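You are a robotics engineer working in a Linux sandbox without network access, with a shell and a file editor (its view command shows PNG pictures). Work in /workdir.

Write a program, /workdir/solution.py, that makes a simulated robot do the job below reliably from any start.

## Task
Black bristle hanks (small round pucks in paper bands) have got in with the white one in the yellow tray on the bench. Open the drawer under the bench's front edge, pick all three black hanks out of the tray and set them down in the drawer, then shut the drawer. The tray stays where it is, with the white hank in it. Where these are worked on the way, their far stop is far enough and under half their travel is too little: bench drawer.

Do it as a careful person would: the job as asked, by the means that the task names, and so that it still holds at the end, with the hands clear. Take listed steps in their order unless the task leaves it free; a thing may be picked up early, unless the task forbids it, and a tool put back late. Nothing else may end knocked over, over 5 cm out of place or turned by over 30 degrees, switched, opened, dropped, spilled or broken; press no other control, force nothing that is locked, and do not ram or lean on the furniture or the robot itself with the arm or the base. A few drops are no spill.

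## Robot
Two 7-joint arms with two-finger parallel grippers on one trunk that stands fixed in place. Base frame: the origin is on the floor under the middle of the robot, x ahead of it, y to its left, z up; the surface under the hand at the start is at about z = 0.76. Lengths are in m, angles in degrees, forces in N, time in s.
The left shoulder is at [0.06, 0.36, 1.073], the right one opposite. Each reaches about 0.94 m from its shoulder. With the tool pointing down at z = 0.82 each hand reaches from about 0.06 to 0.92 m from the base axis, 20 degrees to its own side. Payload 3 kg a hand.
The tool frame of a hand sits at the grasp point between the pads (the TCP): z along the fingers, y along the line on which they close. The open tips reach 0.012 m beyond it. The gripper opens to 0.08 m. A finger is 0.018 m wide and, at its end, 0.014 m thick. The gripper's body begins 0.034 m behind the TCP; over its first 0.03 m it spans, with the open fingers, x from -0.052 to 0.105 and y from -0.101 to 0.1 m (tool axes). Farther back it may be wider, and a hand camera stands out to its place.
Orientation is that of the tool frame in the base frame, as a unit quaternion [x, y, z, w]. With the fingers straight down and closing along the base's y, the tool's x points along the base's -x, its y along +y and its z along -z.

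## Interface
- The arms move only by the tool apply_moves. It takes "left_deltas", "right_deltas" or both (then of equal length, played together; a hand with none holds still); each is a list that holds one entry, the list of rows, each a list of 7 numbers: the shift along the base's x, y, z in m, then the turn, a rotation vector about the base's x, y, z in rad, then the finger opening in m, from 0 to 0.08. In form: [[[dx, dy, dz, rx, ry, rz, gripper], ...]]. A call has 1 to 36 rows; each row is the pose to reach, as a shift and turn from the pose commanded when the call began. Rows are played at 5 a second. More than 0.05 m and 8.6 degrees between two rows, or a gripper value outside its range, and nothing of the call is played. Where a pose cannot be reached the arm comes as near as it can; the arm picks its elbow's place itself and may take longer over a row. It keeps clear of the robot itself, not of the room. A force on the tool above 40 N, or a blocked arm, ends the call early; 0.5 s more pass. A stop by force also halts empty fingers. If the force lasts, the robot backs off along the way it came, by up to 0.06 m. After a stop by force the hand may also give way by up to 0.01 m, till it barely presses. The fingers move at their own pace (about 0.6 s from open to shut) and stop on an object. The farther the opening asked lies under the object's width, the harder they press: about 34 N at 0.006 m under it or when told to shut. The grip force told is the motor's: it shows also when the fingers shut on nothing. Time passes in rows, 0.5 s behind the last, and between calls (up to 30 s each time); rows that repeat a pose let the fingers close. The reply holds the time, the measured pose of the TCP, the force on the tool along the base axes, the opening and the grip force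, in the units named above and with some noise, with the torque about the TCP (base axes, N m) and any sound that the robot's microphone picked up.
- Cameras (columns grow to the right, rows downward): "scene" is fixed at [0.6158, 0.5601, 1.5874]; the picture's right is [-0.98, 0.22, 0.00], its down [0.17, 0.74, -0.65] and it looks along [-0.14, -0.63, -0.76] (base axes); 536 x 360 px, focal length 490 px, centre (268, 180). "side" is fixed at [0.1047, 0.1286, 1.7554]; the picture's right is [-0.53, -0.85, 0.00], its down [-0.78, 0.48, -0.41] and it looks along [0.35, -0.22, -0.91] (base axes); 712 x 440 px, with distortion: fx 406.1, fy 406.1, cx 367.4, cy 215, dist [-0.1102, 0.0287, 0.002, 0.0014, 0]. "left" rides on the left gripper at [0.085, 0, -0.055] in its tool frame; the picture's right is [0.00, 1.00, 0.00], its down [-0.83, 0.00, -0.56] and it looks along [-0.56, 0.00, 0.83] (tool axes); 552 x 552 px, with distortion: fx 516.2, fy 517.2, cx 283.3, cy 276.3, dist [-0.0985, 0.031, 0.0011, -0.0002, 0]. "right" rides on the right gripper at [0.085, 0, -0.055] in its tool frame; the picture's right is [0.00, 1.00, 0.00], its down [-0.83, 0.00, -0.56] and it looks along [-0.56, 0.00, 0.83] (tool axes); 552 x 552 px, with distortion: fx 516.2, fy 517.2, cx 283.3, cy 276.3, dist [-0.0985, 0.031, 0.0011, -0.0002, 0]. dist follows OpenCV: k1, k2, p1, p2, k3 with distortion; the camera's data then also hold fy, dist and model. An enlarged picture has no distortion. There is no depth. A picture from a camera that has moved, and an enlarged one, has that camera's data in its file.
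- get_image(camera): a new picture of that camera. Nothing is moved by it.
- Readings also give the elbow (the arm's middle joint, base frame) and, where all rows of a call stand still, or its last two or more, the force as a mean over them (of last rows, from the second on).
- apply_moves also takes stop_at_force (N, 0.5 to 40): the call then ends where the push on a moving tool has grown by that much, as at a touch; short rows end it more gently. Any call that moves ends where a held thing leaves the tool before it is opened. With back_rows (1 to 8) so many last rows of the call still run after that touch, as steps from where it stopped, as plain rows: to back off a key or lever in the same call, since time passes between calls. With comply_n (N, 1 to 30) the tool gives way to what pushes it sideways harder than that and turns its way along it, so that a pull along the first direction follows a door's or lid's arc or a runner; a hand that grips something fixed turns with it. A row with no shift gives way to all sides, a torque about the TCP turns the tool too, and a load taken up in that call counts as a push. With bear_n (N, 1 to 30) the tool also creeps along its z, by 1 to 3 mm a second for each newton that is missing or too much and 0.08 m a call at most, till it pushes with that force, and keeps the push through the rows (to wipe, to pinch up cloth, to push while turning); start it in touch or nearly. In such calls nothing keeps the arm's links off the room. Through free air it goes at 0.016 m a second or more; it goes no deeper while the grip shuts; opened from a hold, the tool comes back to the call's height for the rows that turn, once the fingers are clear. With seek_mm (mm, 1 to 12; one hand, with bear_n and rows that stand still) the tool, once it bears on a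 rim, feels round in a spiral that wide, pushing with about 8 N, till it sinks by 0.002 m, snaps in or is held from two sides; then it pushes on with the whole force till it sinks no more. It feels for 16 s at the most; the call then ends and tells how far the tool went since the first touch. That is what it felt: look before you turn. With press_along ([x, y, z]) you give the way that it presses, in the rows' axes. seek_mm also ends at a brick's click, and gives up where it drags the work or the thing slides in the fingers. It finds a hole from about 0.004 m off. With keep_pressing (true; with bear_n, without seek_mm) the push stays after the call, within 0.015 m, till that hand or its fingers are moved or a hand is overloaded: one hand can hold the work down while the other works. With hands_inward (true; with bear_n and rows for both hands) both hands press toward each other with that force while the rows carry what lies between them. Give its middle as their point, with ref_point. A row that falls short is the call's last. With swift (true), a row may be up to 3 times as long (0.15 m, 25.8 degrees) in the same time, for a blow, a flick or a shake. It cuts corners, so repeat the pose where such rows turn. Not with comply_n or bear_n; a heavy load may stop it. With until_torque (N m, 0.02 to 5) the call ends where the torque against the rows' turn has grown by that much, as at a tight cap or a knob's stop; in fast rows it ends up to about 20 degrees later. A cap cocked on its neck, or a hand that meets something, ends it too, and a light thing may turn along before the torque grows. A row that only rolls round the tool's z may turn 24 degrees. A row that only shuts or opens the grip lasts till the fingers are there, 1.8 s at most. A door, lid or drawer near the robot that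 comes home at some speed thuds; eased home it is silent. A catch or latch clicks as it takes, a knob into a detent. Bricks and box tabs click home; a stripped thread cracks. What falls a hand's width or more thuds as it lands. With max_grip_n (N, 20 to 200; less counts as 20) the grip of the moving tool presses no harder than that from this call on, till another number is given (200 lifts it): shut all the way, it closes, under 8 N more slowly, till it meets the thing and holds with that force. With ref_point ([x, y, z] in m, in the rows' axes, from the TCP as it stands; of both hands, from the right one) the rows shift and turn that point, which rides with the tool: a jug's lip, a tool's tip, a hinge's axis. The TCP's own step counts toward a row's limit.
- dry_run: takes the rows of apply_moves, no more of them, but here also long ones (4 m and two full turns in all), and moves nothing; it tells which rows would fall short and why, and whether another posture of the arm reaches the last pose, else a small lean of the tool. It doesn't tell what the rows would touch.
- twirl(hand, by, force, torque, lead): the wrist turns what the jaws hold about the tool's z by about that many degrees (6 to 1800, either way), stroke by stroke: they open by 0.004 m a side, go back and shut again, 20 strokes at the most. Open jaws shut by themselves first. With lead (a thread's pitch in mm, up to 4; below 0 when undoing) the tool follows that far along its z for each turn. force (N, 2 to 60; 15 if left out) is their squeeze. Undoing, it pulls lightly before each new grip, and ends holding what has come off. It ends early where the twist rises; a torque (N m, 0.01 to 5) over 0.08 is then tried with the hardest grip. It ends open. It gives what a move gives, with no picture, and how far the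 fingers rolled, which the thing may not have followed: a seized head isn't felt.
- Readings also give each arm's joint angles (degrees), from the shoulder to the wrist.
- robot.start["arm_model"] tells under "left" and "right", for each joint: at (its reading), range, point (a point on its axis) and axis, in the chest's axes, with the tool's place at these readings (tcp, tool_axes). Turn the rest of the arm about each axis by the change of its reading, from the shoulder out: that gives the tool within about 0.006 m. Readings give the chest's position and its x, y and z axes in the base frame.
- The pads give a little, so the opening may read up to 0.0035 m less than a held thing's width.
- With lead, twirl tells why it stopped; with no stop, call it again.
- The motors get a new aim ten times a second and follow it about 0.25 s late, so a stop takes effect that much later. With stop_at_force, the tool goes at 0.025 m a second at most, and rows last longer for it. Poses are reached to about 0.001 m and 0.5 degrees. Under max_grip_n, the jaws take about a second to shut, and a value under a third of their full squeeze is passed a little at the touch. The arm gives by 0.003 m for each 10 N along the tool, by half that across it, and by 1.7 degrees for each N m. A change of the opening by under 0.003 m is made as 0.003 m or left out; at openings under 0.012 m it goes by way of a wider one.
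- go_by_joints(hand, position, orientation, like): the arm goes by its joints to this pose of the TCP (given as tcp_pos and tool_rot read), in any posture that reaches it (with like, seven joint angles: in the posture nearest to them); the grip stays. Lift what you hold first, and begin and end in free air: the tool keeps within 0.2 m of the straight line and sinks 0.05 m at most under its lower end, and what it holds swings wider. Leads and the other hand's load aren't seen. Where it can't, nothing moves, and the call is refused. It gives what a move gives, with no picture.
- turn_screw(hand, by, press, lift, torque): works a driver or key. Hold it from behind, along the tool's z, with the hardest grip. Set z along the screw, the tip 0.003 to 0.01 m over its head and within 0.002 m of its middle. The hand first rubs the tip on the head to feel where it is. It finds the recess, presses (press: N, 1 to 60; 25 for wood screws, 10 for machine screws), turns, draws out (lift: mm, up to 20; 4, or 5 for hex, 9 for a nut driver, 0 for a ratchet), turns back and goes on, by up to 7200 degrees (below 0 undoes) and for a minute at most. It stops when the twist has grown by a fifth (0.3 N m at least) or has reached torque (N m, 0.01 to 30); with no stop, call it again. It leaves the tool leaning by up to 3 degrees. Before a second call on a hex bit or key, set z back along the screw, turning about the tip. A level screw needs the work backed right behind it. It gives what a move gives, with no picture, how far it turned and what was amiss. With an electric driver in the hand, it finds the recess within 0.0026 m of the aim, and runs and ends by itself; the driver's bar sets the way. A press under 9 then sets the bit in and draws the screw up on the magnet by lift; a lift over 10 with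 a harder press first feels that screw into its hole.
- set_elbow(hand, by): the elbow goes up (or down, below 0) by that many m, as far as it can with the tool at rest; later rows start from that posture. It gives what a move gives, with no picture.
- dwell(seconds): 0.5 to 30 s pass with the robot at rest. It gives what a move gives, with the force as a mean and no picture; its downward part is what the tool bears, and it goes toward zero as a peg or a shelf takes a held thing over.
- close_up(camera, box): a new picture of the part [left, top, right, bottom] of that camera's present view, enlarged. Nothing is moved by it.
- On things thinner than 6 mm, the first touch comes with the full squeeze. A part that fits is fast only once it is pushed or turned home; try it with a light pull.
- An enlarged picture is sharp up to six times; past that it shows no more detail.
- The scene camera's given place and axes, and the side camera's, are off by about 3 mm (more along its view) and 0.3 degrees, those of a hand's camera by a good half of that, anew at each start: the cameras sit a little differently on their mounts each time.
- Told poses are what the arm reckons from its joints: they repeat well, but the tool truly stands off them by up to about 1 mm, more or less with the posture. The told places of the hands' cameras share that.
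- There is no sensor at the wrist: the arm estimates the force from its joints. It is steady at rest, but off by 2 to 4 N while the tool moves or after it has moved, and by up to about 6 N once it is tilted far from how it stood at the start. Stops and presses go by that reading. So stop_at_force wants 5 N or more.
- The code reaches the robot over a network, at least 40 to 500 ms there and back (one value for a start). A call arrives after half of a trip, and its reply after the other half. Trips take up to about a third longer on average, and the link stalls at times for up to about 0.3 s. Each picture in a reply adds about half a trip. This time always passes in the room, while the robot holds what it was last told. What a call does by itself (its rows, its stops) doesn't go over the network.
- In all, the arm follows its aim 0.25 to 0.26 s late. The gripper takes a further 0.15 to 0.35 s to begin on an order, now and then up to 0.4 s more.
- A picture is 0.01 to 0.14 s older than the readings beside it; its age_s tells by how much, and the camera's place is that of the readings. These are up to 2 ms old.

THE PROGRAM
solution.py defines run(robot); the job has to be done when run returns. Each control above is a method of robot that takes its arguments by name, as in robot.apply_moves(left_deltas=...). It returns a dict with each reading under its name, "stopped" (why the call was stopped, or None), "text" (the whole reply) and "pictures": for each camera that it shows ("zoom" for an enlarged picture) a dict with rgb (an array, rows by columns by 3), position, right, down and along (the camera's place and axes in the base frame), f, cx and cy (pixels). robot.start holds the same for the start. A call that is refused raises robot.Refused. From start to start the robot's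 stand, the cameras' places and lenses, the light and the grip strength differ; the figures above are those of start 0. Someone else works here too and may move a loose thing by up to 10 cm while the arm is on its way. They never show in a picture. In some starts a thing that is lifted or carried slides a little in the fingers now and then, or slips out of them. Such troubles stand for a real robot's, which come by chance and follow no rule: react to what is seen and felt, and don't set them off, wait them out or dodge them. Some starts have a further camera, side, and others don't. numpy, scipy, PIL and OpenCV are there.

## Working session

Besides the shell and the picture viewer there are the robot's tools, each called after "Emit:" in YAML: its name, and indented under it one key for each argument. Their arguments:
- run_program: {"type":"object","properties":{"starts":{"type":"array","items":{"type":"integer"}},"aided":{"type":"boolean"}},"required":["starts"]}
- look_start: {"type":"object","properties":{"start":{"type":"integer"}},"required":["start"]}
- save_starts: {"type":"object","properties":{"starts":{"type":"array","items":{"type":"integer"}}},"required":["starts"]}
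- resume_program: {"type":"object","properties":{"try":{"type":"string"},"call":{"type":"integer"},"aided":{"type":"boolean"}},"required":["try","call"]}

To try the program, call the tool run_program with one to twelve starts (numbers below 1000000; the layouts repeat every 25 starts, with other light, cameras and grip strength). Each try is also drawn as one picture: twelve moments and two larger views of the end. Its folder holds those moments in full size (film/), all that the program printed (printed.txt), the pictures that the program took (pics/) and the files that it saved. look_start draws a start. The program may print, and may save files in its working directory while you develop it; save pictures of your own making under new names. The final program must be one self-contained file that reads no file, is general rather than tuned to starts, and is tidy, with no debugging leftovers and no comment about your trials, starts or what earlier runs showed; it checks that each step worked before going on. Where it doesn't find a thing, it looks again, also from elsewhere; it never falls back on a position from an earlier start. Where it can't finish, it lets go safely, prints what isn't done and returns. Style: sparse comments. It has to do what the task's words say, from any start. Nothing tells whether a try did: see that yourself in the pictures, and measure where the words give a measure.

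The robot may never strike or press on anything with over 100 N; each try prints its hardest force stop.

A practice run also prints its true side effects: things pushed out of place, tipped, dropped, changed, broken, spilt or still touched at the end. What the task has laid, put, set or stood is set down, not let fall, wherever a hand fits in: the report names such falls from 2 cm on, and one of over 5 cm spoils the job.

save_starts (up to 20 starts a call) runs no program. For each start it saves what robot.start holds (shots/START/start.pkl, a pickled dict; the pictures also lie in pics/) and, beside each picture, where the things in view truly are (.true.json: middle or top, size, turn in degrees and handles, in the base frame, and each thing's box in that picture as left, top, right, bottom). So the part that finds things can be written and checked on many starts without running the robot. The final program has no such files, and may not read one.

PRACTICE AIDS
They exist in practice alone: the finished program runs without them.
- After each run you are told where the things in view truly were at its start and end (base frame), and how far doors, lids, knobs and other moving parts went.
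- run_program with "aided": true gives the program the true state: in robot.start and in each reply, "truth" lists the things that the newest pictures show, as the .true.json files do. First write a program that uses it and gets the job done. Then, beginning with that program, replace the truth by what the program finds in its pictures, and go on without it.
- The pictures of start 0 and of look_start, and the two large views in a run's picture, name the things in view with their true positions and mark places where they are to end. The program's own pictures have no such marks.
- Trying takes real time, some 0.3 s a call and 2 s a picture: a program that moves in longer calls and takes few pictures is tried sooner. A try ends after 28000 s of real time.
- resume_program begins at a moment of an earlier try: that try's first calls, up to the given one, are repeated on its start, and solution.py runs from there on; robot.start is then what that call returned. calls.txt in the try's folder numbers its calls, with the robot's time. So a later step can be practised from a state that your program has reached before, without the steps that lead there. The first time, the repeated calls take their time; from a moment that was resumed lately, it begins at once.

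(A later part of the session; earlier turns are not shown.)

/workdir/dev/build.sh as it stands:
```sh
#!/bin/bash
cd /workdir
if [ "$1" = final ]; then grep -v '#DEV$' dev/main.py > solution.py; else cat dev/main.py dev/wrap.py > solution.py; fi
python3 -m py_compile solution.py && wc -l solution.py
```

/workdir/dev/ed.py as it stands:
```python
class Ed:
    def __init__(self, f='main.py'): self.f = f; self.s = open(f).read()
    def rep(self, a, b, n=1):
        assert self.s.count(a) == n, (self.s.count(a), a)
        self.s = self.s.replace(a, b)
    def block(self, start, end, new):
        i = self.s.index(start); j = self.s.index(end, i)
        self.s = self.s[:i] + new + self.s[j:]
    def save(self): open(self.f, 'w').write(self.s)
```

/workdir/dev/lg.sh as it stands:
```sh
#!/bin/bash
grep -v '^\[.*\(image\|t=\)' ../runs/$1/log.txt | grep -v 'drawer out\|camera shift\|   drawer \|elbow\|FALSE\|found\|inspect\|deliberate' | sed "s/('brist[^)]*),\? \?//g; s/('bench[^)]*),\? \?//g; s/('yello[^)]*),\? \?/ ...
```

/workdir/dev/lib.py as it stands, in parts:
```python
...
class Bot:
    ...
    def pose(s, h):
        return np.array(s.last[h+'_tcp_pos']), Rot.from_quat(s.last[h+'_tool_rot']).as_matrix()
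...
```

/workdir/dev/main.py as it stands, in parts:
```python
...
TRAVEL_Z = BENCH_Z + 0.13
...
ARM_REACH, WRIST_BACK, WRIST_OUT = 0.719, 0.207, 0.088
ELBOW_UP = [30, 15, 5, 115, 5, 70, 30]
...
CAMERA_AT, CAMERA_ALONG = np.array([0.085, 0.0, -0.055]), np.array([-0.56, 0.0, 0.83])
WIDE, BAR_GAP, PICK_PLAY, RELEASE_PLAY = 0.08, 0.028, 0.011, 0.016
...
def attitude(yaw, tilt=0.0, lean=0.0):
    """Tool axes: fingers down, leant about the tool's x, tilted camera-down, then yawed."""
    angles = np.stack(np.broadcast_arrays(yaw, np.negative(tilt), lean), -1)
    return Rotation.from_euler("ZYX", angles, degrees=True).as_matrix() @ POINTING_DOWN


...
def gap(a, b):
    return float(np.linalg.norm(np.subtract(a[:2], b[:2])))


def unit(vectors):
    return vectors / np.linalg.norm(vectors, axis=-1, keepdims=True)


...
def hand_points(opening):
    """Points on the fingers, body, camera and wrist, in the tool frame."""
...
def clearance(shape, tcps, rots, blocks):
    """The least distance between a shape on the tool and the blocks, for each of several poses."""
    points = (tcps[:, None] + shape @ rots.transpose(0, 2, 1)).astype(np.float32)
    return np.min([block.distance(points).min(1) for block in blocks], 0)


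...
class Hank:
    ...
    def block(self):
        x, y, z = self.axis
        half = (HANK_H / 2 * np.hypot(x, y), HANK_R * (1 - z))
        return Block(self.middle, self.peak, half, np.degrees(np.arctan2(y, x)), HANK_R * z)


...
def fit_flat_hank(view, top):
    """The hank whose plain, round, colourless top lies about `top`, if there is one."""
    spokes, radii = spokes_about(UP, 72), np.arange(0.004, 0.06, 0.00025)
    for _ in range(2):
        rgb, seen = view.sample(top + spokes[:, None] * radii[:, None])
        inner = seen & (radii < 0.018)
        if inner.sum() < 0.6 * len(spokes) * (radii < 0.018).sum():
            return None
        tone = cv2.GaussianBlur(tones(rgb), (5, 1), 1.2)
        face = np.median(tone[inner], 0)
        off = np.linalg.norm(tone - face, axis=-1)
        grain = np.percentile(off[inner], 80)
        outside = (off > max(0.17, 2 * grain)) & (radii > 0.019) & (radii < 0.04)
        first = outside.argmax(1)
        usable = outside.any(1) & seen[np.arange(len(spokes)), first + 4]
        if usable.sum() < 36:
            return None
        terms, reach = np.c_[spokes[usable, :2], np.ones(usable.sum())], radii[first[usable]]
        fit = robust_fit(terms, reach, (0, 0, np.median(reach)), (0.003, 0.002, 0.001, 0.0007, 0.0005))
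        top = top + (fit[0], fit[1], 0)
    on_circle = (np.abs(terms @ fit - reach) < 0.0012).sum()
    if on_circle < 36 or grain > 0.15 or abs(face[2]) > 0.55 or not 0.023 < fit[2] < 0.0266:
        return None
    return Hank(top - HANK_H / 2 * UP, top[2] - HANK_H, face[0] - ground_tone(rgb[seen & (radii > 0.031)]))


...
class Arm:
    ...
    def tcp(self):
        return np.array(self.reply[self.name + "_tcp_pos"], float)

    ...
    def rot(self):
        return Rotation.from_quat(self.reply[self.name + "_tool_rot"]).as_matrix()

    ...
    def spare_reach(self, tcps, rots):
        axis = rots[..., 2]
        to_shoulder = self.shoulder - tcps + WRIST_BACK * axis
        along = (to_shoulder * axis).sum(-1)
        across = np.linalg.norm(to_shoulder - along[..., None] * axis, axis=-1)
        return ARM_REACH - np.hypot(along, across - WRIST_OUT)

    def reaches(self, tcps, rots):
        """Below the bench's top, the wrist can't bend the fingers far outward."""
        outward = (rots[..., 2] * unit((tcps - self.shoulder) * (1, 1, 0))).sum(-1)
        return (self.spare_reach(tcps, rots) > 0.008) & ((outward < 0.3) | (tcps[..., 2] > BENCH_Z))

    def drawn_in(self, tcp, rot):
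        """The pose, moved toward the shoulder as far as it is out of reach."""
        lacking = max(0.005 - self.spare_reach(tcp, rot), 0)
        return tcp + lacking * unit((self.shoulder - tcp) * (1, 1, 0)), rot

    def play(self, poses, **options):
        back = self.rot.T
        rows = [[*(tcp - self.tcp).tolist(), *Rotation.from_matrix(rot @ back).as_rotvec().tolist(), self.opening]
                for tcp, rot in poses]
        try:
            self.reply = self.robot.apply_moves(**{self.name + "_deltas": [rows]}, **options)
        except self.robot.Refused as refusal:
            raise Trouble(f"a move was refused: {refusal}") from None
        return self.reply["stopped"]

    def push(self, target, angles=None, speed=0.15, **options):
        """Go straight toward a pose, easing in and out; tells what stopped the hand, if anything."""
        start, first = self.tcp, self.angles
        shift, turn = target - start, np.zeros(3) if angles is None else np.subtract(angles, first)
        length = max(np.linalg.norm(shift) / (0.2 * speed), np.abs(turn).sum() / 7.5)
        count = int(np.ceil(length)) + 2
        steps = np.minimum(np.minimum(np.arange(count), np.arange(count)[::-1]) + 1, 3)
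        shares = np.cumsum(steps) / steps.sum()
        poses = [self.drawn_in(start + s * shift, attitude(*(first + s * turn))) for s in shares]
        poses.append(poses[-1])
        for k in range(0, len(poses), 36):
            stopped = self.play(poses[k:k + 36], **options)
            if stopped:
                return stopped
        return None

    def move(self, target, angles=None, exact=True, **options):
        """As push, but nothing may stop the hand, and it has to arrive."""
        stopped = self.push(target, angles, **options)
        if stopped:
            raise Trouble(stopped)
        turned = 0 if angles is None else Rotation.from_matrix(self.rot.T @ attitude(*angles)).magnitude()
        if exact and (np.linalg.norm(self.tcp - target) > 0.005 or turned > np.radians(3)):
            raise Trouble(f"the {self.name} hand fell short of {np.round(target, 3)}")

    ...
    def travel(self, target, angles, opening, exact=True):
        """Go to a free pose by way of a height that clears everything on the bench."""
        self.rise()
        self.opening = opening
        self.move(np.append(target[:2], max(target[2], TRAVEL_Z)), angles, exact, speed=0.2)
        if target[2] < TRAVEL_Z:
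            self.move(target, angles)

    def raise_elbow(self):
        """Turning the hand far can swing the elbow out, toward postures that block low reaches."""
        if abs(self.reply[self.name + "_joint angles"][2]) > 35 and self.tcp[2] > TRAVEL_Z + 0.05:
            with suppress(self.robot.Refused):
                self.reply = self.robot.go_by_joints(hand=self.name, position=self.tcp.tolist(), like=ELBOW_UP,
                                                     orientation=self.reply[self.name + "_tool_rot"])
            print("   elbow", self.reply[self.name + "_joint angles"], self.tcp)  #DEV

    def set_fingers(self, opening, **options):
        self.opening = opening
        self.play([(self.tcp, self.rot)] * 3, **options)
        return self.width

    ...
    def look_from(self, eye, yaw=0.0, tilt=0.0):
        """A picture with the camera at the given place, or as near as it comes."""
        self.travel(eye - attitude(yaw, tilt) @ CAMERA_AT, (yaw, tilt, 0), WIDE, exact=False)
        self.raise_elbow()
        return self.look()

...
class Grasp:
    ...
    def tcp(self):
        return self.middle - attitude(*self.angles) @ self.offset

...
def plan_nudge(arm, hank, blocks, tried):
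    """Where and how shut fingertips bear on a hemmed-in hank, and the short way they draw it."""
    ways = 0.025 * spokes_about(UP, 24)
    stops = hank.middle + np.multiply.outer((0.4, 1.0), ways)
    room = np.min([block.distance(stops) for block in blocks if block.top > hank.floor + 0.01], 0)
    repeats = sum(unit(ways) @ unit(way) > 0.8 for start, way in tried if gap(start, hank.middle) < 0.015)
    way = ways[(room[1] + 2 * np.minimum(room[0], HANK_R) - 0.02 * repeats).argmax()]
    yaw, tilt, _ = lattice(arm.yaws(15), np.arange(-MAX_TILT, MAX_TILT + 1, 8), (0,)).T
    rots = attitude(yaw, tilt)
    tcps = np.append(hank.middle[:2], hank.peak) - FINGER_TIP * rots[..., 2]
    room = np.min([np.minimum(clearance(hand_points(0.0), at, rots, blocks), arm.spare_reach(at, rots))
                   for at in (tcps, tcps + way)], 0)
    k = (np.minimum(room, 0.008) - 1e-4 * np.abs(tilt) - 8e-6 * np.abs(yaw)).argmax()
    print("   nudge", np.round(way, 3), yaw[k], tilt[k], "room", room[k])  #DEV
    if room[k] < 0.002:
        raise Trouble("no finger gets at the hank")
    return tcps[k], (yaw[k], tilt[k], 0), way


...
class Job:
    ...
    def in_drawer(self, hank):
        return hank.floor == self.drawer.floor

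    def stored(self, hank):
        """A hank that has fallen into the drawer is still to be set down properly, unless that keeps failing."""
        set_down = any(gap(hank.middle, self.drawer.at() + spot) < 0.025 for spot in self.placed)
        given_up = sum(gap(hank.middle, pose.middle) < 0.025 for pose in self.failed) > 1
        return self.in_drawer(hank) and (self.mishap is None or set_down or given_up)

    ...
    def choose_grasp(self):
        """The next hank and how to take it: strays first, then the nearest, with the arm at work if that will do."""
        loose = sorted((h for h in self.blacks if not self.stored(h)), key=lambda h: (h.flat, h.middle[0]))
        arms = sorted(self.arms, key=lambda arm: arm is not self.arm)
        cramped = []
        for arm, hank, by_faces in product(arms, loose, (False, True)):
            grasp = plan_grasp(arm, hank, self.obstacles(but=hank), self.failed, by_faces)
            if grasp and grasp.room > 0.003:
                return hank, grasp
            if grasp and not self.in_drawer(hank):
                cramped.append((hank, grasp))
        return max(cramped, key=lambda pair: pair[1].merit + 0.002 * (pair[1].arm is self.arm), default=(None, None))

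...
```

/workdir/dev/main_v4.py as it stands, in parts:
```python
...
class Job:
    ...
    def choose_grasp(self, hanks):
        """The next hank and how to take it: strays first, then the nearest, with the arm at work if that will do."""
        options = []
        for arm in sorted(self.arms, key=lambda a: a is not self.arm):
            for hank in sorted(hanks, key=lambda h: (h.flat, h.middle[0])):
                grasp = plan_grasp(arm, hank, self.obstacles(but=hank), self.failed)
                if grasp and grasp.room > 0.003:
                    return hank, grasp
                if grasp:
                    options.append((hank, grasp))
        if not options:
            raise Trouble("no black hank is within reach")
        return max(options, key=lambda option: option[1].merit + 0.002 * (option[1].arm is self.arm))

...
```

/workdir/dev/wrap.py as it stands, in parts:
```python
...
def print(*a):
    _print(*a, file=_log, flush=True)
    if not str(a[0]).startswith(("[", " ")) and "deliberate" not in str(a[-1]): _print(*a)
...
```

```bash
cd /workdir/dev; tail -28 ../runs/018_start47/log.txt | head -24 | cut -c1-260; for s in 42 44 54; do echo "== $s"; ./lg.sh 018_start$s 200 | grep -v '^hanks\|^confirm flat\|^set-down'; done
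```

```text
   drawer out 0.2435
[59] t=155.8 r n=31 {} p=[0.27, -0.0202, 0.8898] F=[-0.3, -1.0, 0.8] w=0.0 g=34.9 q=[61, -4, -3, 156, 0, 29, -121] 
[60] t=158.3 r n=8 {} p=[0.2696, -0.0208, 0.7551] F=[-1.0, -0.7, -0.8] w=0.0 g=34.6 q=[61, 21, -1, 153, 7, 5, -127] 
[61] t=160.9 r n=5 {'stop_at_force': 10} p=[0.2703, -0.0201, 0.7147] F=[-0.8, -0.5, 1.2] w=0.0 g=35.0 q=[59, 30, 0, 150, 7, 0, -127] 
[62] t=167.3 r n=8 {'stop_at_force': 25} p=[0.4038, -0.0205, 0.7146] F=[-5.9, -0.3, 0.2] w=0.0 g=34.9 q=[46, 34, 0, 135, 3, 9, -137] 
[63] t=169.2 r n=5 {} p=[0.394, -0.0207, 0.7152] F=[-1.5, -1.3, 1.5] w=0.0 g=34.9 q=[46, 34, 0, 136, 3, 8, -137] 
[64] t=172.2 r n=11 {} p=[0.3936, -0.0205, 0.8898] F=[0.8, -0.4, -0.3] w=0.0 g=34.8 q=[47, 5, -2, 142, 0, 31, -135] 
[65] t=179.2 r n=31 {} p=[0.4839, -0.0206, 1.0156] F=[-0.6, -1.0, 0.8] w=0.0797 g=0.1 q=[49, 14, -17, 106, 17, 81, 26] 
[66] image right #14
      truth [('bench', 0.537, -0.02, 0.669, None), ('black', 0.588, -0.114, 0.662, 180)]
   drawer out 0.1203
[67] t=185.8 r n=26 {} p=[0.3563, -0.0201, 0.89] F=[-0.5, -3.0, 0.9] w=0.0275 g=0.0 q=[66, 3, -7, 151, -99, 42, 57] 
[68] t=188.5 r n=9 {} p=[0.3567, -0.0206, 0.7281] F=[-0.8, -2.1, 0.8] w=0.0275 g=0.0 q=[68, 33, -8, 138, -112, 44, 82] 
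[69] t=190.7 r n=4 {'stop_at_force': 12} p=[0.3565, -0.0198, 0.7] F=[-1.3, -2.3, 0.5] w=0.0275 g=0.1 q=[69, 38, -8, 135, -113, 45, 85] 
[70] t=192.8 r n=4 {'stop_at_force': 10} p=[0.3791, -0.0214, 0.6815] F=[-1.5, -2.9, 1.6] w=0.0275 g=0.1 q=[67, 42, -8, 132, -116, 44, 87] 
[71] t=194.9 r n=3 {'max_grip_n': 20} p=[0.3791, -0.0213, 0.6816] F=[-1.5, -3.0, 1.5] w=0.0157 g=0.0 q=[67, 42, -8, 132, -116, 44, 87] 
[72] t=196.9 r n=3 {'comply_n': 6} p=[0.3795, -0.0211, 0.6821] F=[1.4, -5.2, 1.8] w=0.0099 g=26.1 q=[67, 42, -8, 131, -116, 44, 86] 
[73] t=202.4 r n=7 {'stop_at_force': 25} p=[0.4887, -0.0213, 0.6821] F=[-5.5, -5.5, 4.4] w=0.0099 g=27.4 q=[58, 47, -13, 119, -123, 36, 82] 
[74] t=208.7 r n=27 {'stop_at_force': 10} p=[0.5006, -0.0211, 0.682] F=[-9.9, -5.9, 3.4] w=0.0099 g=26.1 q=[57, 48, -13, 118, -123, 35, 81] 
[75] t=210.9 r n=3 {} p=[0.5005, -0.0211, 0.682] F=[-2.2, -3.0, 0.4] w=0.0278 g=0.1 q=[57, 48, -13, 118, -123, 35, 81] 
[76] t=212.9 r n=6 {} p=[0.4828, -0.0209, 0.6987] F=[-2.4, -2.2, 0.2] w=0.0278 g=0.1 q=[59, 44, -13, 122, -122, 36, 80] 
[77] t=216.0 r n=11 {} p=[0.483, -0.0214, 0.8903] F=[-1.2, -2.4, 0.8] w=0.0278 g=0.1 q=[61, 13, -18, 136, -107, 31, 53] 
[78] t=222.0 r n=26 {} p=[0.5577, -0.0197, 1.0149] F=[0.3, -0.6, 1.1] w=0.08 g=0.1 q=[41, 25, -13, 89, 17, 87, 24] 
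[79] image right #15
== 42
truth [(0.755, -0.056, 0.778, 0), (0.755, 0.028, 0.778, 0), (0.855, -0.056, 0.778, 0), ]
grasp [0.754 0.029 0.778] right 50.0 4.0 0.055 room 0.0066
drop hank
truth [(0.8, -0.054, 0.792, 44), (0.857, -0.056, 0.778, 0)]
grasp [ 0.799 -0.052  0.792] right 0.0 8.0 0.055 room 0.0021
confirm 0.78 [ 0.0004 -0.0001  0.0006]
touch at [0.0002 0.     0.0027]
truth [(0.436, -0.163, 0.675, 90)]
grasp [ 0.755 -0.054  0.778] right 50.0 -8.0 0.055 room 0.0080
drop tilt_drawer
truth [(0.567, -0.015, 0.662, 0), ]
grasp [ 0.856 -0.054  0.778] right 65.0 32.0 0.055 room 0.0028
Moving a hank: stopped in row 5 (right hand): the held thing left the tool; the commanded pose is now the measured one
truth [(0.855, -0.057, 0.778, 0)]
grasp [ 0.854 -0.055  0.778] right 65.0 28.0 0.055 room 0.0045
drop tilt_strip
truth [(0.626, -0.061, 0.787, 90)]
grasp [ 0.626 -0.059  0.786] right -50.0 0.0 0.055 room 0.0142
confirm 0.78 [ 0.0009 -0.0012 -0.0009]
touch at [0.0003 0.0001 0.0031]
truth [(0.504, -0.143, 0.675, 90)]
truth [(0.559, -0.163, 0.675, 90), (0.627, -0.143, 0.675, 90), (0.689, -0.015, 0.662, 0)]
truth [(0.68, -0.163, 0.675, 90), (0.748, -0.143, 0.675, 90), (0.811, -0.015, 0.662, 0)]
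cpu 150.8
== 44
truth [(0.755, -0.056, 0.778, 0), (0.755, 0.028, 0.778, 0), (0.855, -0.056, 0.778, 0), ]
grasp [0.755 0.029 0.778] right 50.0 4.0 0.055 room 0.0058
drop drop
truth [(0.575, -0.107, 0.662, 180), ]
grasp [ 0.755 -0.054  0.778] right 50.0 -8.0 0.055 room 0.0081
drop tilt_drawer
truth [(0.469, 0.026, 0.675, 90)]
grasp [0.469 0.027 0.674] right 80.0 -4.0 0.028 room 0.0080
confirm 0.86 [ 0.0008  0.0023 -0.0022]
touch at [-0.0004  0.0004  0.0028]
truth [(0.437, -0.204, 0.675, 90)]
grasp [ 0.854 -0.054  0.778] right 65.0 28.0 0.055 room 0.0049
drop tilt_drawer
truth [(0.413, -0.128, 0.675, 90)]
grasp [ 0.414 -0.128  0.675] right -30.0 -16.0 0.028 room 0.0081
confirm 0.76 [ 0.0016  0.0014 -0.002 ]
touch at [-0.0001  0.0001  0.0039]
truth [(0.42, 0.065, 0.675, 90)]
truth [(0.542, 0.065, 0.675, 90), (0.559, -0.204, 0.675, 90), (0.697, -0.107, 0.662, 180)]
truth [(0.663, 0.065, 0.675, 90), (0.679, -0.204, 0.675, 90), (0.817, -0.107, 0.662, 180)]
cpu 47.0
== 54
truth [(0.705, 0.044, 0.778, 0), (0.705, 0.128, 0.778, 0), (0.805, 0.044, 0.778, 0), ]
grasp [0.705 0.129 0.778] left -50.0 -8.0 0.055 room 0.0086
drop corner
truth [(0.676, 0.026, 0.792, 46), (0.715, 0.05, 0.778, 0)]
grasp [0.717 0.051 0.783] left 35.0 -16.0 0.055 room 0.0092
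confirm 0.66 [-0.003  -0.002   0.0029]
touch at [-0.0004 -0.0005  0.0041]
truth [(0.418, -0.046, 0.662, 0), (0.673, 0.024, 0.793, 64)]
grasp [0.807 0.044 0.778] left -50.0 12.0 0.055 room 0.0073
drop tilt_drawer
truth [(0.581, -0.032, 0.675, 90), ]
grasp [0.674 0.024 0.794] left 15.0 -8.0 0.055 room -0.0048
nudge [ 0.02   0.015 -0.   ] -5.0 0.0 room 0.0232393741607666
truth [(0.697, 0.036, 0.778, 0)]
grasp [0.697 0.036 0.778] left 50.0 -16.0 0.055 room 0.0032
drop tilt_strip
truth [(0.583, 0.109, 0.786, 90)]
grasp [0.583 0.106 0.788] left 50.0 8.0 0.055 room 0.0106
confirm 0.83 [-0.0008  0.0008  0.0016]
touch at [ 0.0003 -0.      0.0028]
truth [(0.418, 0.103, 0.674, 90)]
Not done: moving all black hanks into the drawer: only 2 of 3 are seen lying in the drawer.
truth [(0.541, -0.046, 0.662, 0), (0.541, 0.103, 0.674, 90), (0.704, -0.032, 0.675, 90)]
truth [(0.662, -0.046, 0.662, 0), (0.662, 0.103, 0.674, 90), (0.825, -0.032, 0.675, 90)]
cpu 155.2
```

```bash
cd /workdir/dev; grep -n -B12 -A2 "Not done" ../runs/018_start47/log.txt | cut -c1-260
```

```text
55-      truth [('brist', 0.85, 0.372, 0.774, 0)]
56-   confirm flat -0.64
57-[44] t=107.5 r n=4 {} p=[0.7047, 0.0772, 0.8284] F=[-1.2, -1.0, 0.5] w=0.0659 g=0.1 q=[30, 63, 2, 54, 11, 64, 76] 
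58-[45] t=110.4 r n=5 {'stop_at_force': 9} p=[0.7059, 0.0771, 0.7835] F=[-0.6, -0.9, 1.6] w=0.0659 g=0.0 q=[30, 68, 2, 51, 11, 62, 75] 
59-[46] t=112.6 r n=3 {'max_grip_n': 35} p=[0.706, 0.0771, 0.7835] F=[-0.6, -1.0, 1.5] w=0.0544 g=31.0 q=[30, 68, 2, 51, 11, 62, 75] 
60-[47] t=114.6 r n=6 {} p=[0.7061, 0.0769, 0.8703] F=[-1.6, -0.4, 0.0] w=0.0544 g=31.3 q=[30, 59, 2, 54, 10, 67, 76] 
61-[48] t=118.7 r n=16 {} p=[0.4264, -0.0688, 0.8709] F=[0.6, -2.2, 1.3] w=0.0544 g=31.1 q=[-13, 38, 26, 126, 64, 83, 22] 
62-[49] t=120.5 r n=3 {} p=[0.4266, -0.0688, 0.8708] F=[0.7, -2.3, 1.7] w=0.0662 g=0.1 q=[-13, 38, 26, 126, 64, 83, 22]  heard: thud
63- drop tilt_drawer
64-[50] t=122.5 r n=6 {} p=[0.4263, -0.0691, 0.95] F=[0.0, -4.0, 1.1] w=0.0662 g=0.0 q=[-16, 26, 29, 131, 68, 88, 28] 
65-Moving a hank: deliberate
66-[51] t=128.6 r n=36 {} p=[0.419, -0.0462, 0.9826] F=[-0.8, -3.7, 1.8] w=0.08 g=0.1 q=[-17, 98, 76, 145, 163, 157, -56] 
67:Not done: moving all black hanks into the drawer: a move was refused: row 1 steps farther than a row can; nothing moved.
68-[52] t=130.2 r n=31 {} p=[0.4187, -0.0516, 0.984] F=[-2.0, -3.7, 2.6] w=0.08 g=0.1 q=[-16, 98, 76, 145, 163, 158, -56] 
69-[53] t=131.4 r n=28 {} p=[0.4178, -0.0515, 0.986] F=[-0.4, -3.6, 2.5] w=0.08 g=0.1 q=[-15, 99, 77, 144, 163, 160, -56] 
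```

```bash
cd /workdir/dev; python3 - <<'EOF'
from ed import Ed
e = Ed()
e.block('    def reaches', '    def drawn_in', '''    def reaches(self, tcps, rots):
        """Near the shoulder, the wrist can't bend the fingers far outward."""
        away = (tcps - self.shoulder) * (1, 1, 0)
        outward = (rots[..., 2] * unit(away)).sum(-1)
        return (self.spare_reach(tcps, rots) > 0.008) & (outward < 1.2 * np.linalg.norm(away, axis=-1) - 0.16)

''')
e.rep('''            if stopped:
                return stopped
        return None
''', '''            if stopped or not self.is_at(*poses[k:k + 36][-1]):
                break
        return stopped
''')
e.rep('''        turned = 0 if angles is None else Rotation.from_matrix(self.rot.T @ attitude(*angles)).magnitude()
        if exact and (np.linalg.norm(self.tcp - target) > 0.005 or turned > np.radians(3)):
''', '''        if exact and not self.is_at(target, self.rot if angles is None else attitude(*angles)):
''')
e.rep('''    def play(self''', '''    def is_at(self, tcp, rot):
        return np.linalg.norm(self.tcp - tcp) < 0.005 and Rotation.from_matrix(self.rot.T @ rot).magnitude() < 0.05

    def play(self''')
e.block('    def raise_elbow', '    def set_fingers', '''    def raise_elbow(self):
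        """Turning the hand far can swing the elbow out, toward postures that block low reaches."""
        if abs(self.reply[self.name + "_joint angles"][2]) < 35 or self.tcp[2] < TRAVEL_Z + 0.05:
            return False
        with suppress(self.robot.Refused):
            self.reply = self.robot.go_by_joints(hand=self.name, position=self.tcp.tolist(), like=ELBOW_UP,
                                                 orientation=self.reply[self.name + "_tool_rot"])
        print("   elbow", self.reply[self.name + "_joint angles"], self.tcp)  #DEV
        return True

''')
e.rep('''        self.travel(eye - attitude(yaw, tilt) @ CAMERA_AT, (yaw, tilt, 0), WIDE, exact=False)
        self.raise_elbow()
''', '''        for _ in range(2):
            self.travel(eye - attitude(yaw, tilt) @ CAMERA_AT, (yaw, tilt, 0), WIDE, exact=False)
            if not self.raise_elbow():
                break
''')
e.rep('''        given_up = sum(gap(hank.middle, pose.middle) < 0.025 for pose in self.failed) > 1
''', '''        tries = [pose.middle for pose in self.failed] + [start for start, _ in self.nudges]
        given_up = sum(gap(hank.middle, spot) < 0.04 for spot in tries) > 2
''')
e.rep('if grasp and not self.in_drawer(hank):', 'if grasp:')
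e.rep('''    room = np.min([np.minimum(clearance(hand_points(0.0), at, rots, blocks), arm.spare_reach(at, rots))
                   for at in (tcps, tcps + way)], 0)
''', '''    room = np.min([np.where(arm.reaches(at, rots), clearance(hand_points(0.0), at, rots, blocks), -1)
                   for at in (tcps, tcps + way)], 0)
''')
e.save()
EOF
sed -n '/def push/,/def look_round/p' main.py; grep -h "n=36" ../runs/018_*/log.txt | wc -l;  grep -h -A1 "n=36" ../runs/018_start4[89]/log.txt | head -12 | cut -c1-200
```

```text
    def push(self, target, angles=None, speed=0.15, **options):
        """Go straight toward a pose, easing in and out; tells what stopped the hand, if anything."""
        start, first = self.tcp, self.angles
        shift, turn = target - start, np.zeros(3) if angles is None else np.subtract(angles, first)
        length = max(np.linalg.norm(shift) / (0.2 * speed), np.abs(turn).sum() / 7.5)
        count = int(np.ceil(length)) + 2
        steps = np.minimum(np.minimum(np.arange(count), np.arange(count)[::-1]) + 1, 3)
        shares = np.cumsum(steps) / steps.sum()
        poses = [self.drawn_in(start + s * shift, attitude(*(first + s * turn))) for s in shares]
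        poses.append(poses[-1])
        for k in range(0, len(poses), 36):
            stopped = self.play(poses[k:k + 36], **options)
            if stopped or not self.is_at(*poses[k:k + 36][-1]):
                break
        return stopped

    def move(self, target, angles=None, exact=True, **options):
        """As push, but nothing may stop the hand, and it has to arrive."""
        stopped = self.push(target, angles, **options)
        if stopped:
            raise Trouble(stopped)
        if exact and not self.is_at(target, self.rot if angles is None else attitude(*angles)):
            raise Trouble(f"the {self.name} hand fell short of {np.round(target, 3)}")

    def rise(self, z=TRAVEL_Z):
        if self.tcp[2] < z - 0.005:
            self.move(np.append(self.tcp[:2], z), speed=0.12)

    def travel(self, target, angles, opening, exact=True):
        """Go to a free pose by way of a height that clears everything on the bench."""
        self.rise()
        self.opening = opening
        self.move(np.append(target[:2], max(target[2], TRAVEL_Z)), angles, exact, speed=0.2)
        if target[2] < TRAVEL_Z:
            self.move(target, angles)

    def raise_elbow(self):
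        """Turning the hand far can swing the elbow out, toward postures that block low reaches."""
        if abs(self.reply[self.name + "_joint angles"][2]) < 35 or self.tcp[2] < TRAVEL_Z + 0.05:
            return False
        with suppress(self.robot.Refused):
            self.reply = self.robot.go_by_joints(hand=self.name, position=self.tcp.tolist(), like=ELBOW_UP,
                                                 orientation=self.reply[self.name + "_tool_rot"])
        print("   elbow", self.reply[self.name + "_joint angles"], self.tcp)  #DEV
        return True

    def set_fingers(self, opening, **options):
        self.opening = opening
        self.play([(self.tcp, self.rot)] * 3, **options)
        return self.width

    def park(self):
        self.travel(np.array([0.40, 0.42 * self.side, BENCH_Z + 0.28]), (0, 0, 0), WIDE, exact=False)

    def look(self):
        picture = self.robot.get_image(camera=self.name)["pictures"][self.name]
        shift = np.zeros(2) if self.camera_shift is None else self.camera_shift
        return View(picture, self.tcp, self.rot, self.width, shift)

    def look_from(self, eye, yaw=0.0, tilt=0.0):
        """A picture with the camera at the given place, or as near as it comes."""
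        for _ in range(2):
            self.travel(eye - attitude(yaw, tilt) @ CAMERA_AT, (yaw, tilt, 0), WIDE, exact=False)
            if not self.raise_elbow():
                break
        return self.look()

    def look_round(self, spot):
91
[85] t=197.0 r n=36 {} p=[0.5799, 0.0964, 0.9995] F=[-0.2, -0.1, 0.4] w=0.08 g=0.1 q=[37, 29, 2, 87, 8, 63, 81] 
[86] t=198.4 r n=4 {} p=[0.5674, 0.1005, 1.0004] F=[0.4, -0.6, 0.0] w=0.08 g=0.0 q=[39, 27, 0, 91, 9, 60, 96] 
--
[92] t=222.5 r n=36 {} p=[0.5837, -0.067, 0.9997] F=[0.0, -0.6, -0.9] w=0.08 g=0.1 q=[27, 13, 0, 111, 9, 56, 77] 
[93] t=223.9 r n=4 {} p=[0.579, -0.0748, 0.9998] F=[-0.9, -0.1, -0.3] w=0.08 g=0.0 q=[28, 11, -1, 115, 10, 52, 90] 
--
[111] t=289.5 r n=36 {} p=[0.393, -0.0613, 0.8919] F=[-0.6, 0.3, 0.5] w=0.08 g=0.0 q=[43, 1, -2, 147, 23, 30, 80] 
[112] t=290.3 r n=1 {} p=[0.393, -0.0615, 0.8918] F=[-0.7, 0.0, 0.2] w=0.08 g=0.1 q=[42, 1, -2, 148, 24, 30, 79] 
--
[138] t=358.9 r n=36 {} p=[0.5797, 0.0975, 1.0002] F=[-0.7, -0.2, -0.8] w=0.08 g=0.2 q=[60, 32, -27, 86, 24, 67, 72] 
[139] t=360.3 r n=4 {} p=[0.5682, 0.1003, 0.9996] F=[-0.6, -0.1, -0.9] w=0.08 g=0.0 q=[64, 30, -29, 91, 25, 62, 86] 
--
```

```bash
cd /workdir/dev; python3 - <<'EOF'
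from ed import Ed
e = Ed()
e.block('    def push(self', '    def move(self', '''    def path(self, target, angles, speed):
        """Poses on the straight way to a target, easing in and out."""
        start, first = self.tcp, self.angles
        shift, turn = target - start, np.zeros(3) if angles is None else np.subtract(angles, first)
        length = max(np.linalg.norm(shift) / (0.2 * speed), np.abs(turn).sum() / 7.5)
        count = int(np.ceil(length)) + 2
        steps = np.minimum(np.minimum(np.arange(count), np.arange(count)[::-1]) + 1, 3)
        shares = np.append(np.cumsum(steps) / steps.sum(), 1)
        return [self.drawn_in(start + s * shift, attitude(*(first + s * turn))) for s in shares]

    def push(self, target, angles=None, speed=0.15, **options):
        """Go toward a pose; tells what stopped the hand, if anything."""
        for _ in range(3):
            poses = self.path(target, angles, speed)
            stopped = self.play(poses[:MAX_ROWS], **options)
            if stopped or len(poses) <= MAX_ROWS:
                break
        return stopped

''')
e.block('    def is_at', '    def play', '')
e.rep('''        if exact and not self.is_at(target, self.rot if angles is None else attitude(*angles)):
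''', '''        turned = 0 if angles is None else Rotation.from_matrix(self.rot.T @ attitude(*angles)).magnitude()
        if exact and (np.linalg.norm(self.tcp - target) > 0.005 or turned > np.radians(3)):
''')
e.rep('ARM_REACH, WRIST_BACK', 'MAX_ROWS = 36\nARM_REACH, WRIST_BACK')
e.save()
EOF
cat main.py exp3.py wrap.py > ../solution.py; python3 -m py_compile ../solution.py
```

```text
(no output)
```

Emit:
run_program:
  starts: [42,44,47,57,62]
  aided: true

```text
start 42: the program ran to its end; ended at 1393 s after 457 calls; force stops 0; side effects: black hank was dropped, not set down; picture: runs/019_start42/film.png
truly, at the start (base frame, m): bench drawer middle [0.708, -0.07, 0.669], slid to 0.0 (shut 0.0, open 0.25); black bristle hank middle [0.755, -0.056, 0.778], turned -90.0 degrees; black bristle hank middle [0.755, 0.028, 0.778], turned -90.0 degrees; black bristle hank middle [0.855, -0.056, 0.778], turned -90.0 degrees; paper band middle [0.755, 0.028, 0.778], turned -90.0 degrees; paper band middle [0.755, -0.056, 0.778], turned -90.0 degrees; yellow hank tray middle [0.803, -0.014, 0.782], turned -90.0 degrees; dotted arm cloth middle [0.91, -0.292, 0.766], its own corners [[0.847, -0.159, 0.763], [0.875, -0.431, 0.763], [0.88, -0.432, 0.769], [0.853, -0.161, 0.769]], 53% lying open; bristle hank middle [0.855, 0.028, 0.778], turned -90.0 degrees; paper band middle [0.855, 0.028, 0.778], turned -90.0 degrees; bristle hank middle [0.9, 0.322, 0.774], turned -20.0 degrees; paper band middle [0.9, 0.322, 0.774], turned -20.0 degrees; paper band middle [0.855, -0.056, 0.778], turned -90.0 degrees
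truly, at the end (base frame, m): bench drawer middle [0.708, -0.07, 0.669], slid to 0.0 (shut 0.0, open 0.25); black bristle hank middle [0.809, -0.023, 0.662], turned -109.0 degrees; black bristle hank middle [0.659, -0.205, 0.674], turned -175.0 degrees; black bristle hank middle [0.714, -0.144, 0.675], turned -85.0 degrees
truly, parts that move: bench drawer slides from 0 (shut) to 250 (open) mm: 0 at the start, 0 to 243.9 on the way, 0 at the end; blue rod lock knob turns from 0 (shut) to 120 (open) degrees: -0 at the start, -0 to -0 on the way, -0 at the end; taped feeder weight slides from 50 (shut) to 158 (open) mm: 49.4 at the start, 49.4 to 49.4 on the way, 49.4 at the end; black feeder lever turns from 0 (shut) to 8 (open) degrees: -0 at the start, -0 to -0 on the way, -0 at the end; picker slide slides from 0 (shut) to 22 (open) mm: -0 at the start, -0 to -0 on the way, -0 at the end; white clamp lever turns from 0 (shut) to 60 (open) degrees: 0 at the start, 0 to 0 on the way, 0 at the end
Moving a hank: the hanks are no longer as they were seen
Moving a hank: the hanks are no longer as they were seen
Moving a hank: the hank slipped out of the fingers
Moving a hank: the hanks are no longer as they were seen
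cpu 230.5

start 44: the program ran to its end; ended at 502 s after 196 calls; force stops 0; side effects: none; picture: runs/019_start44/film.png
truly, at the start (base frame, m): bench drawer middle [0.708, -0.07, 0.669], slid to 0.0 (shut 0.0, open 0.25); black bristle hank middle [0.755, -0.056, 0.778], turned -90.0 degrees; black bristle hank middle [0.755, 0.028, 0.778], turned -90.0 degrees; black bristle hank middle [0.855, -0.056, 0.778], turned -90.0 degrees; paper band middle [0.755, 0.028, 0.778], turned -90.0 degrees; paper band middle [0.755, -0.056, 0.778], turned -90.0 degrees
truly, at the end (base frame, m): bench drawer middle [0.708, -0.07, 0.669], slid to -0.0 (shut 0.0, open 0.25); black bristle hank middle [0.708, -0.159, 0.662], turned 23.0 degrees; black bristle hank middle [0.74, 0.013, 0.662], turned -103.0 degrees; black bristle hank middle [0.757, -0.084, 0.675], turned -86.0 degrees
truly, parts that move: bench drawer slides from 0 (shut) to 250 (open) mm: 0 at the start, 0 to 243 on the way, -0 at the end; black feeder lever turns from 0 (shut) to 8 (open) degrees: -0 at the start, -0 to -0 on the way, -0 at the end; picker slide slides from 0 (shut) to 22 (open) mm: -0 at the start, -0 to -0 on the way, -0 at the end; white clamp lever turns from 0 (shut) to 60 (open) degrees: 0 at the start, 0 to 0 on the way, 0 at the end
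cpu 38.2

start 47: the program ran to its end; ended at 1346 s after 416 calls; force stops 0; side effects: none; picture: runs/019_start47/film.png
truly, at the start (base frame, m): bench drawer middle [0.658, -0.02, 0.669], slid to 0.0 (shut 0.0, open 0.25); black bristle hank middle [0.705, -0.006, 0.778], turned -90.0 degrees; black bristle hank middle [0.705, 0.078, 0.778], turned -90.0 degrees; black bristle hank middle [0.805, -0.006, 0.778], turned -90.0 degrees; paper band middle [0.705, 0.078, 0.778], turned -90.0 degrees; bristle hank middle [0.85, 0.372, 0.774], turned -20.0 degrees; paper band middle [0.85, 0.372, 0.774], turned -20.0 degrees; blue rod lock knob middle [0.969, 0.314, 0.996], turned to -0.0 degrees (shut 0.0, open 120.0); black feeder lever middle [0.922, 0.314, 0.831], turned to -0.0 degrees (shut 0.0, open 8.0); bristle hank middle [0.868, 0.435, 0.774], turned -90.0 degrees; paper band middle [0.868, 0.435, 0.774], turned -90.0 degrees; bristle hank middle [0.805, 0.078, 0.778], turned -90.0 degrees; paper band middle [0.805, 0.078, 0.778], turned -90.0 degrees; paper band middle [0.705, -0.006, 0.778], turned -90.0 degrees; yellow hank tray middle [0.753, 0.036, 0.782], turned -90.0 degrees; taped feeder weight middle [0.995, 0.265, 1.162], slid to 0.0494 (shut 0.05, open 0.158)
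truly, at the end (base frame, m): bench drawer middle [0.658, -0.02, 0.669], slid to 0.0 (shut 0.0, open 0.25); black bristle hank middle [0.666, 0.055, 0.675], turned -70.0 degrees; black bristle hank middle [0.665, -0.109, 0.675], turned -55.0 degrees; black bristle hank middle [0.618, -0.156, 0.675], turned 176.0 degrees
truly, parts that move: bench drawer slides from 0 (shut) to 250 (open) mm: 0 at the start, 0 to 244.3 on the way, 0 at the end; blue rod lock knob turns from 0 (shut) to 120 (open) degrees: -0 at the start, -0 to -0 on the way, -0 at the end; black feeder lever turns from 0 (shut) to 8 (open) degrees: -0 at the start, -0 to -0 on the way, -0 at the end; taped feeder weight slides from 50 (shut) to 158 (open) mm: 49.4 at the start, 49.4 to 49.4 on the way, 49.4 at the end; picker slide slides from 0 (shut) to 22 (open) mm: -0 at the start, -0 to -0 on the way, -0 at the end; white clamp lever turns from 0 (shut) to 60 (open) degrees: 0 at the start, 0 to 0 on the way, 0 at the end
cpu 199.0

start 57: the program ran to its end; ended at 754 s after 264 calls; force stops 0; side effects: none; picture: runs/019_start57/film.png
truly, at the start (base frame, m): bench drawer middle [0.658, 0.03, 0.669], slid to 0.0 (shut 0.0, open 0.25); black bristle hank middle [0.705, 0.044, 0.778], turned -90.0 degrees; black bristle hank middle [0.705, 0.128, 0.778], turned -90.0 degrees; black bristle hank middle [0.805, 0.044, 0.778], turned -90.0 degrees; bristle hank middle [0.85, 0.422, 0.774], turned -20.0 degrees; paper band middle [0.85, 0.422, 0.774], turned -20.0 degrees; paper band middle [0.705, 0.128, 0.778], turned -90.0 degrees; bristle hank middle [0.868, 0.485, 0.774], turned -90.0 degrees; paper band middle [0.868, 0.485, 0.774], turned -90.0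 degrees; black feeder lever middle [0.922, 0.364, 0.831], turned to -0.0 degrees (shut 0.0, open 8.0); dotted arm cloth middle [0.86, -0.192, 0.766], its own corners [[0.797, -0.059, 0.763], [0.825, -0.331, 0.763], [0.83, -0.332, 0.769], [0.803, -0.061, 0.769]], 53% lying open; blue rod lock knob middle [0.969, 0.364, 0.996], turned to -0.0 degrees (shut 0.0, open 120.0); bristle hank middle [0.805, 0.128, 0.778], turned -90.0 degrees; paper band middle [0.805, 0.128, 0.778], turned -90.0 degrees; paper band middle [0.705, 0.044, 0.778], turned -90.0 degrees; yellow hank tray middle [0.753, 0.086, 0.782], turned -90.0 degrees
truly, at the end (base frame, m): bench drawer middle [0.658, 0.03, 0.669], slid to 0.0 (shut 0.0, open 0.25); black bristle hank middle [0.626, 0.104, 0.675], turned 175.0 degrees; black bristle hank middle [0.698, 0.072, 0.662], turned -125.0 degrees; black bristle hank middle [0.66, -0.046, 0.675], turned 176.0 degrees
truly, parts that move: bench drawer slides from 0 (shut) to 250 (open) mm: 0 at the start, 0 to 244.3 on the way, 0 at the end; black feeder lever turns from 0 (shut) to 8 (open) degrees: -0 at the start, -0 to -0 on the way, -0 at the end; blue rod lock knob turns from 0 (shut) to 120 (open) degrees: -0 at the start, -0 to -0 on the way, -0 at the end; taped feeder weight slides from 50 (shut) to 158 (open) mm: 49.4 at the start, 49.4 to 49.4 on the way, 49.4 at the end; picker slide slides from 0 (shut) to 22 (open) mm: -0 at the start, -0 to -0 on the way, -0 at the end; white clamp lever turns from 0 (shut) to 60 (open) degrees: 0 at the start, 0 to 0 on the way, 0 at the end
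Moving a hank: the hanks are no longer as they were seen
cpu 73.2

start 62: the program ran to its end; ended at 778 s after 285 calls; force stops 0; side effects: none; picture: runs/019_start62/film.png
truly, at the start (base frame, m): bench drawer middle [0.708, -0.07, 0.669], slid to 0.0 (shut 0.0, open 0.25); black bristle hank middle [0.755, -0.056, 0.778], turned -90.0 degrees; black bristle hank middle [0.755, 0.028, 0.778], turned -90.0 degrees; black bristle hank middle [0.855, -0.056, 0.778], turned -90.0 degrees; paper band middle [0.755, 0.028, 0.778], turned -90.0 degrees; blue rod lock knob middle [1.019, 0.264, 0.996], turned to -0.0 degrees (shut 0.0, open 120.0); yellow hank tray middle [0.803, -0.014, 0.782], turned -90.0 degrees; bristle hank middle [0.855, 0.028, 0.778], turned -90.0 degrees; paper band middle [0.855, 0.028, 0.778], turned -90.0 degrees; paper band middle [0.755, -0.056, 0.778], turned -90.0 degrees; bristle hank middle [0.9, 0.322, 0.774], turned -20.0 degrees; paper band middle [0.9, 0.322, 0.774], turned -20.0 degrees; black feeder lever middle [0.972, 0.264, 0.831], turned to -0.0 degrees (shut 0.0, open 8.0); taped feeder weight middle [1.045, 0.215, 1.162], slid to 0.0494 (shut 0.05, open 0.158); paper band middle [0.855, -0.056, 0.778], turned -90.0 degrees
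truly, at the end (base frame, m): bench drawer middle [0.708, -0.07, 0.669], slid to 0.0 (shut 0.0, open 0.25); black bristle hank middle [0.736, 0.002, 0.662], turned -110.0 degrees; black bristle hank middle [0.759, -0.148, 0.662], turned -151.0 degrees; black bristle hank middle [0.688, -0.099, 0.675], turned 80.0 degrees
truly, parts that move: bench drawer slides from 0 (shut) to 250 (open) mm: 0 at the start, 0 to 245.1 on the way, 0 at the end; blue rod lock knob turns from 0 (shut) to 120 (open) degrees: -0 at the start, -0 to -0 on the way, -0 at the end; black feeder lever turns from 0 (shut) to 8 (open) degrees: -0 at the start, -0 to -0 on the way, -0 at the end; taped feeder weight slides from 50 (shut) to 158 (open) mm: 49.4 at the start, 49.4 to 49.4 on the way, 49.4 at the end; picker slide slides from 0 (shut) to 22 (open) mm: -0 at the start, -0 to -0 on the way, -0 at the end; white clamp lever turns from 0 (shut) to 60 (open) degrees: 0 at the start, 0 to 0 on the way, 0 at the end; clamp jaw slides from 0 (shut) to 8 (open) mm: 0 at the start, 0 to 0 on the way, 0 at the end
Moving a hank: the hank slipped out of the fingers
Moving a hank: stopped in row 5 (right hand): the held thing left the tool; the commanded pose is now the measured one
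cpu 59.9
```

```bash
cd /workdir/dev; for s in 42 62; do echo "== $s"; ./lg.sh 019_start$s 170 | grep -v '^hanks\|^set-down'; done; ./lg.sh 019_start57 200 | grep -B5 -A3 "no longer"
```

```text
== 42
truth [(0.755, -0.056, 0.778, 0), (0.755, 0.028, 0.778, 0), (0.855, -0.056, 0.778, 0), ]
grasp [0.754 0.029 0.778] right 50.0 4.0 0.055 room 0.0062
confirm flat -0.78
drop hank
truth [(0.812, -0.052, 0.791, 90)]
grasp [ 0.81 -0.05  0.79] right 90.0 12.0 0.028 room 0.0102
confirm 0.73 [-0.0007  0.0028 -0.0036]
touch at [ 0.0003 -0.0002  0.0071]
truth [(0.415, -0.205, 0.674, 90)]
grasp [ 0.755 -0.054  0.778] right 50.0 -8.0 0.055 room 0.0079
confirm flat -0.82
drop tilt_drawer
truth [(0.565, -0.023, 0.662, 0), ]
grasp [ 0.565 -0.022  0.662] right 180.0 -32.0 0.055 room 0.0034
confirm flat None
Moving a hank: the hanks are no longer as they were seen
grasp [ 0.565 -0.022  0.662] right 180.0 -32.0 0.055 room 0.0031
confirm flat None
Moving a hank: the hanks are no longer as they were seen
grasp [ 0.854 -0.055  0.778] right 65.0 28.0 0.055 room 0.0046
confirm flat -0.75
drop drop
truth [(0.756, -0.064, 0.791, 90)]
grasp [ 0.755 -0.063  0.791] right 90.0 0.0 0.055 room 0.0045
confirm 0.92 [ 0.0001  0.0019 -0.0003]
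Moving a hank: the hank slipped out of the fingers
truth [(0.774, -0.056, 0.791, 90)]
grasp [ 0.773 -0.054  0.791] right 90.0 4.0 0.055 room 0.0203
confirm 0.92 [ 0.0004  0.0017 -0.0006]
touch at [0.0005 0.0002 0.0033]
truth [(0.47, -0.144, 0.675, 90)]
grasp [ 0.565 -0.022  0.662] left -180.0 -32.0 0.055 room 0.0031
grasp [ 0.564 -0.023  0.662] left -180.0 -32.0 0.055 room 0.0043
confirm flat None
Moving a hank: the hanks are no longer as they were seen
truth [(0.537, -0.205, 0.674, 90), (0.592, -0.144, 0.675, 90), (0.687, -0.023, 0.662, 0)]
truth [(0.659, -0.205, 0.674, 90), (0.714, -0.144, 0.675, 90), (0.809, -0.023, 0.662, 0)]
cpu 230.5
== 62
truth [(0.755, -0.056, 0.778, 0), (0.755, 0.028, 0.778, 0), (0.855, -0.056, 0.778, 0), ]
grasp [0.754 0.027 0.778] right -50.0 0.0 0.055 room 0.0059
confirm flat -0.58
drop drop
truth [(0.625, -0.02, 0.774, 180)]
grasp [ 0.624 -0.02   0.774] right 0.0 0.0 0.055 room 0.0080
confirm flat -0.56
drop tilt_drawer
truth [(0.502, 0.01, 0.662, 0)]
grasp [0.501 0.008 0.662] right 40.0 16.0 0.055 room 0.0063
confirm flat -0.71
Moving a hank: the hank slipped out of the fingers
truth [(0.503, 0.003, 0.662, 0)]
grasp [0.501 0.001 0.662] right 35.0 8.0 0.055 room 0.0080
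confirm flat -0.7
touch at [ 0.0004 -0.0005  0.0029]
truth [(0.514, -0.148, 0.662, 0)]
grasp [ 0.755 -0.056  0.778] right 50.0 -8.0 0.055 room 0.0073
confirm flat -0.86
drop rim
truth [(0.626, 0.034, 0.774, 180)]
grasp [0.624 0.034 0.774] right 0.0 0.0 0.055 room 0.0080
confirm flat -0.62
touch at [0.0003 0.0003 0.0029]
truth [(0.491, 0.002, 0.662, 180)]
grasp [ 0.853 -0.057  0.778] right 65.0 28.0 0.055 room 0.0042
confirm flat -0.8
drop corner
truth [(0.724, 0.049, 0.778, 0)]
grasp [0.724 0.047 0.778] right 40.0 0.0 0.055 room -0.0029
nudge [ 0.02  -0.015 -0.   ] 5.0 0.0 room 0.011691308580338955
truth [(0.743, 0.034, 0.778, 0)]
grasp [0.742 0.032 0.778] right -45.0 -8.0 0.055 room 0.0003
nudge [ 0.015 -0.02   0.   ] 5.0 0.0 room 0.024535326287150383
truth [(0.758, 0.015, 0.778, 0)]
grasp [0.757 0.014 0.778] right -40.0 0.0 0.055 room 0.0101
confirm flat -0.71
Moving a hank: stopped in row 5 (right hand): the held thing left the tool; the commanded pose is now the measured one
truth [(0.76, 0.016, 0.778, 0)]
grasp [0.759 0.015 0.778] right -40.0 0.0 0.055 room 0.0088
confirm flat -0.71
drop drop
truth [(0.642, -0.018, 0.787, 90)]
grasp [ 0.642 -0.019  0.786] right -5.0 0.0 0.055 room 0.0171
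confirm 0.81 [ 0.0022  0.0003 -0.0028]
touch at [0.0006 0.0006 0.0029]
truth [(0.443, -0.099, 0.675, 90)]
truth [(0.567, -0.099, 0.675, 90), (0.615, 0.002, 0.662, 180), (0.637, -0.148, 0.662, 0)]
truth [(0.688, -0.099, 0.675, 90), (0.736, 0.002, 0.662, 180), (0.759, -0.148, 0.662, 0)]
cpu 59.9
truth [(0.35, 0.009, 0.675, 90)]
hanks [([0.4512, 0.0706, 0.662], -0.72), ([0.36, 0.1975, 0.6741], -1.17, [-0.93, -0.38, 0.01]), ([0.35, 0.0079, 0.6746], -1.24, [0.1, 0.99, 0.05]), ([0.5536, 0.0401, 0.662], -0.12), ([0.5522, 0.1794, 
grasp [0.35  0.008 0.675] left -0.0 0.0 0.028 room 0.0097
set-down [ 0.42  -0.046  0.675] -5.0 room 0.0124 tilt 0.0
confirm 0.4 [ 0.0023  0.0027 -0.0028]
Moving a hank: the hanks are no longer as they were seen
hanks [([0.4513, 0.0703, 0.662], -0.7), ([0.3599, 0.1964, 0.674], -1.16, [-0.94, -0.33, 0.0]), ([0.3503, 0.0081, 0.6747], -1.24, [0.1, 0.99, 0.05])]
grasp [0.35  0.008 0.675] left -185.0 12.0 0.028 room 0.0093
set-down [ 0.42  -0.046  0.675] -5.0 room 0.0131 tilt 0.0
```

```bash
cd /workdir/dev; grep -h "touch at" ../runs/0*/log.txt | tr -d '[]' | awk '{print $NF}' | sort -g | awk '{a[NR]=$1} END{print NR; for(i=1;i<=4;i++) printf "%s ",a[i]; print ""; for(i=NR-14;i<=NR;i++) printf "%s ",a[i]; print ""}'; grep -h "max_grip_n': 20\|comply_n" ../runs/01[789]*/log.txt | grep -c STOP;  grep -h "comply_n" ../runs/01[789]*/log.txt | wc -l; grep -h "comply_n" ../runs/01[789]*/log.txt | sed 's/.*F=\(\[[^]]*\]\) w=\([0-9.]*\).*/\2/' | sort | uniq -c
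```

```text
157
-0.0037 -0.0034 -0.0032 -0.003 
0.0033 0.0033 0.0033 0.0034 0.0034 0.0034 0.0034 0.0037 0.0038 0.0039 0.0041 0.0042 0.0071 0.0074 0.0159 
0
36
      3 0.0096
      8 0.0097
      7 0.0098
     15 0.0099
      3 0.01
```

```bash
cd /workdir/dev; ./build.sh
```

```text
1170 solution.py
```

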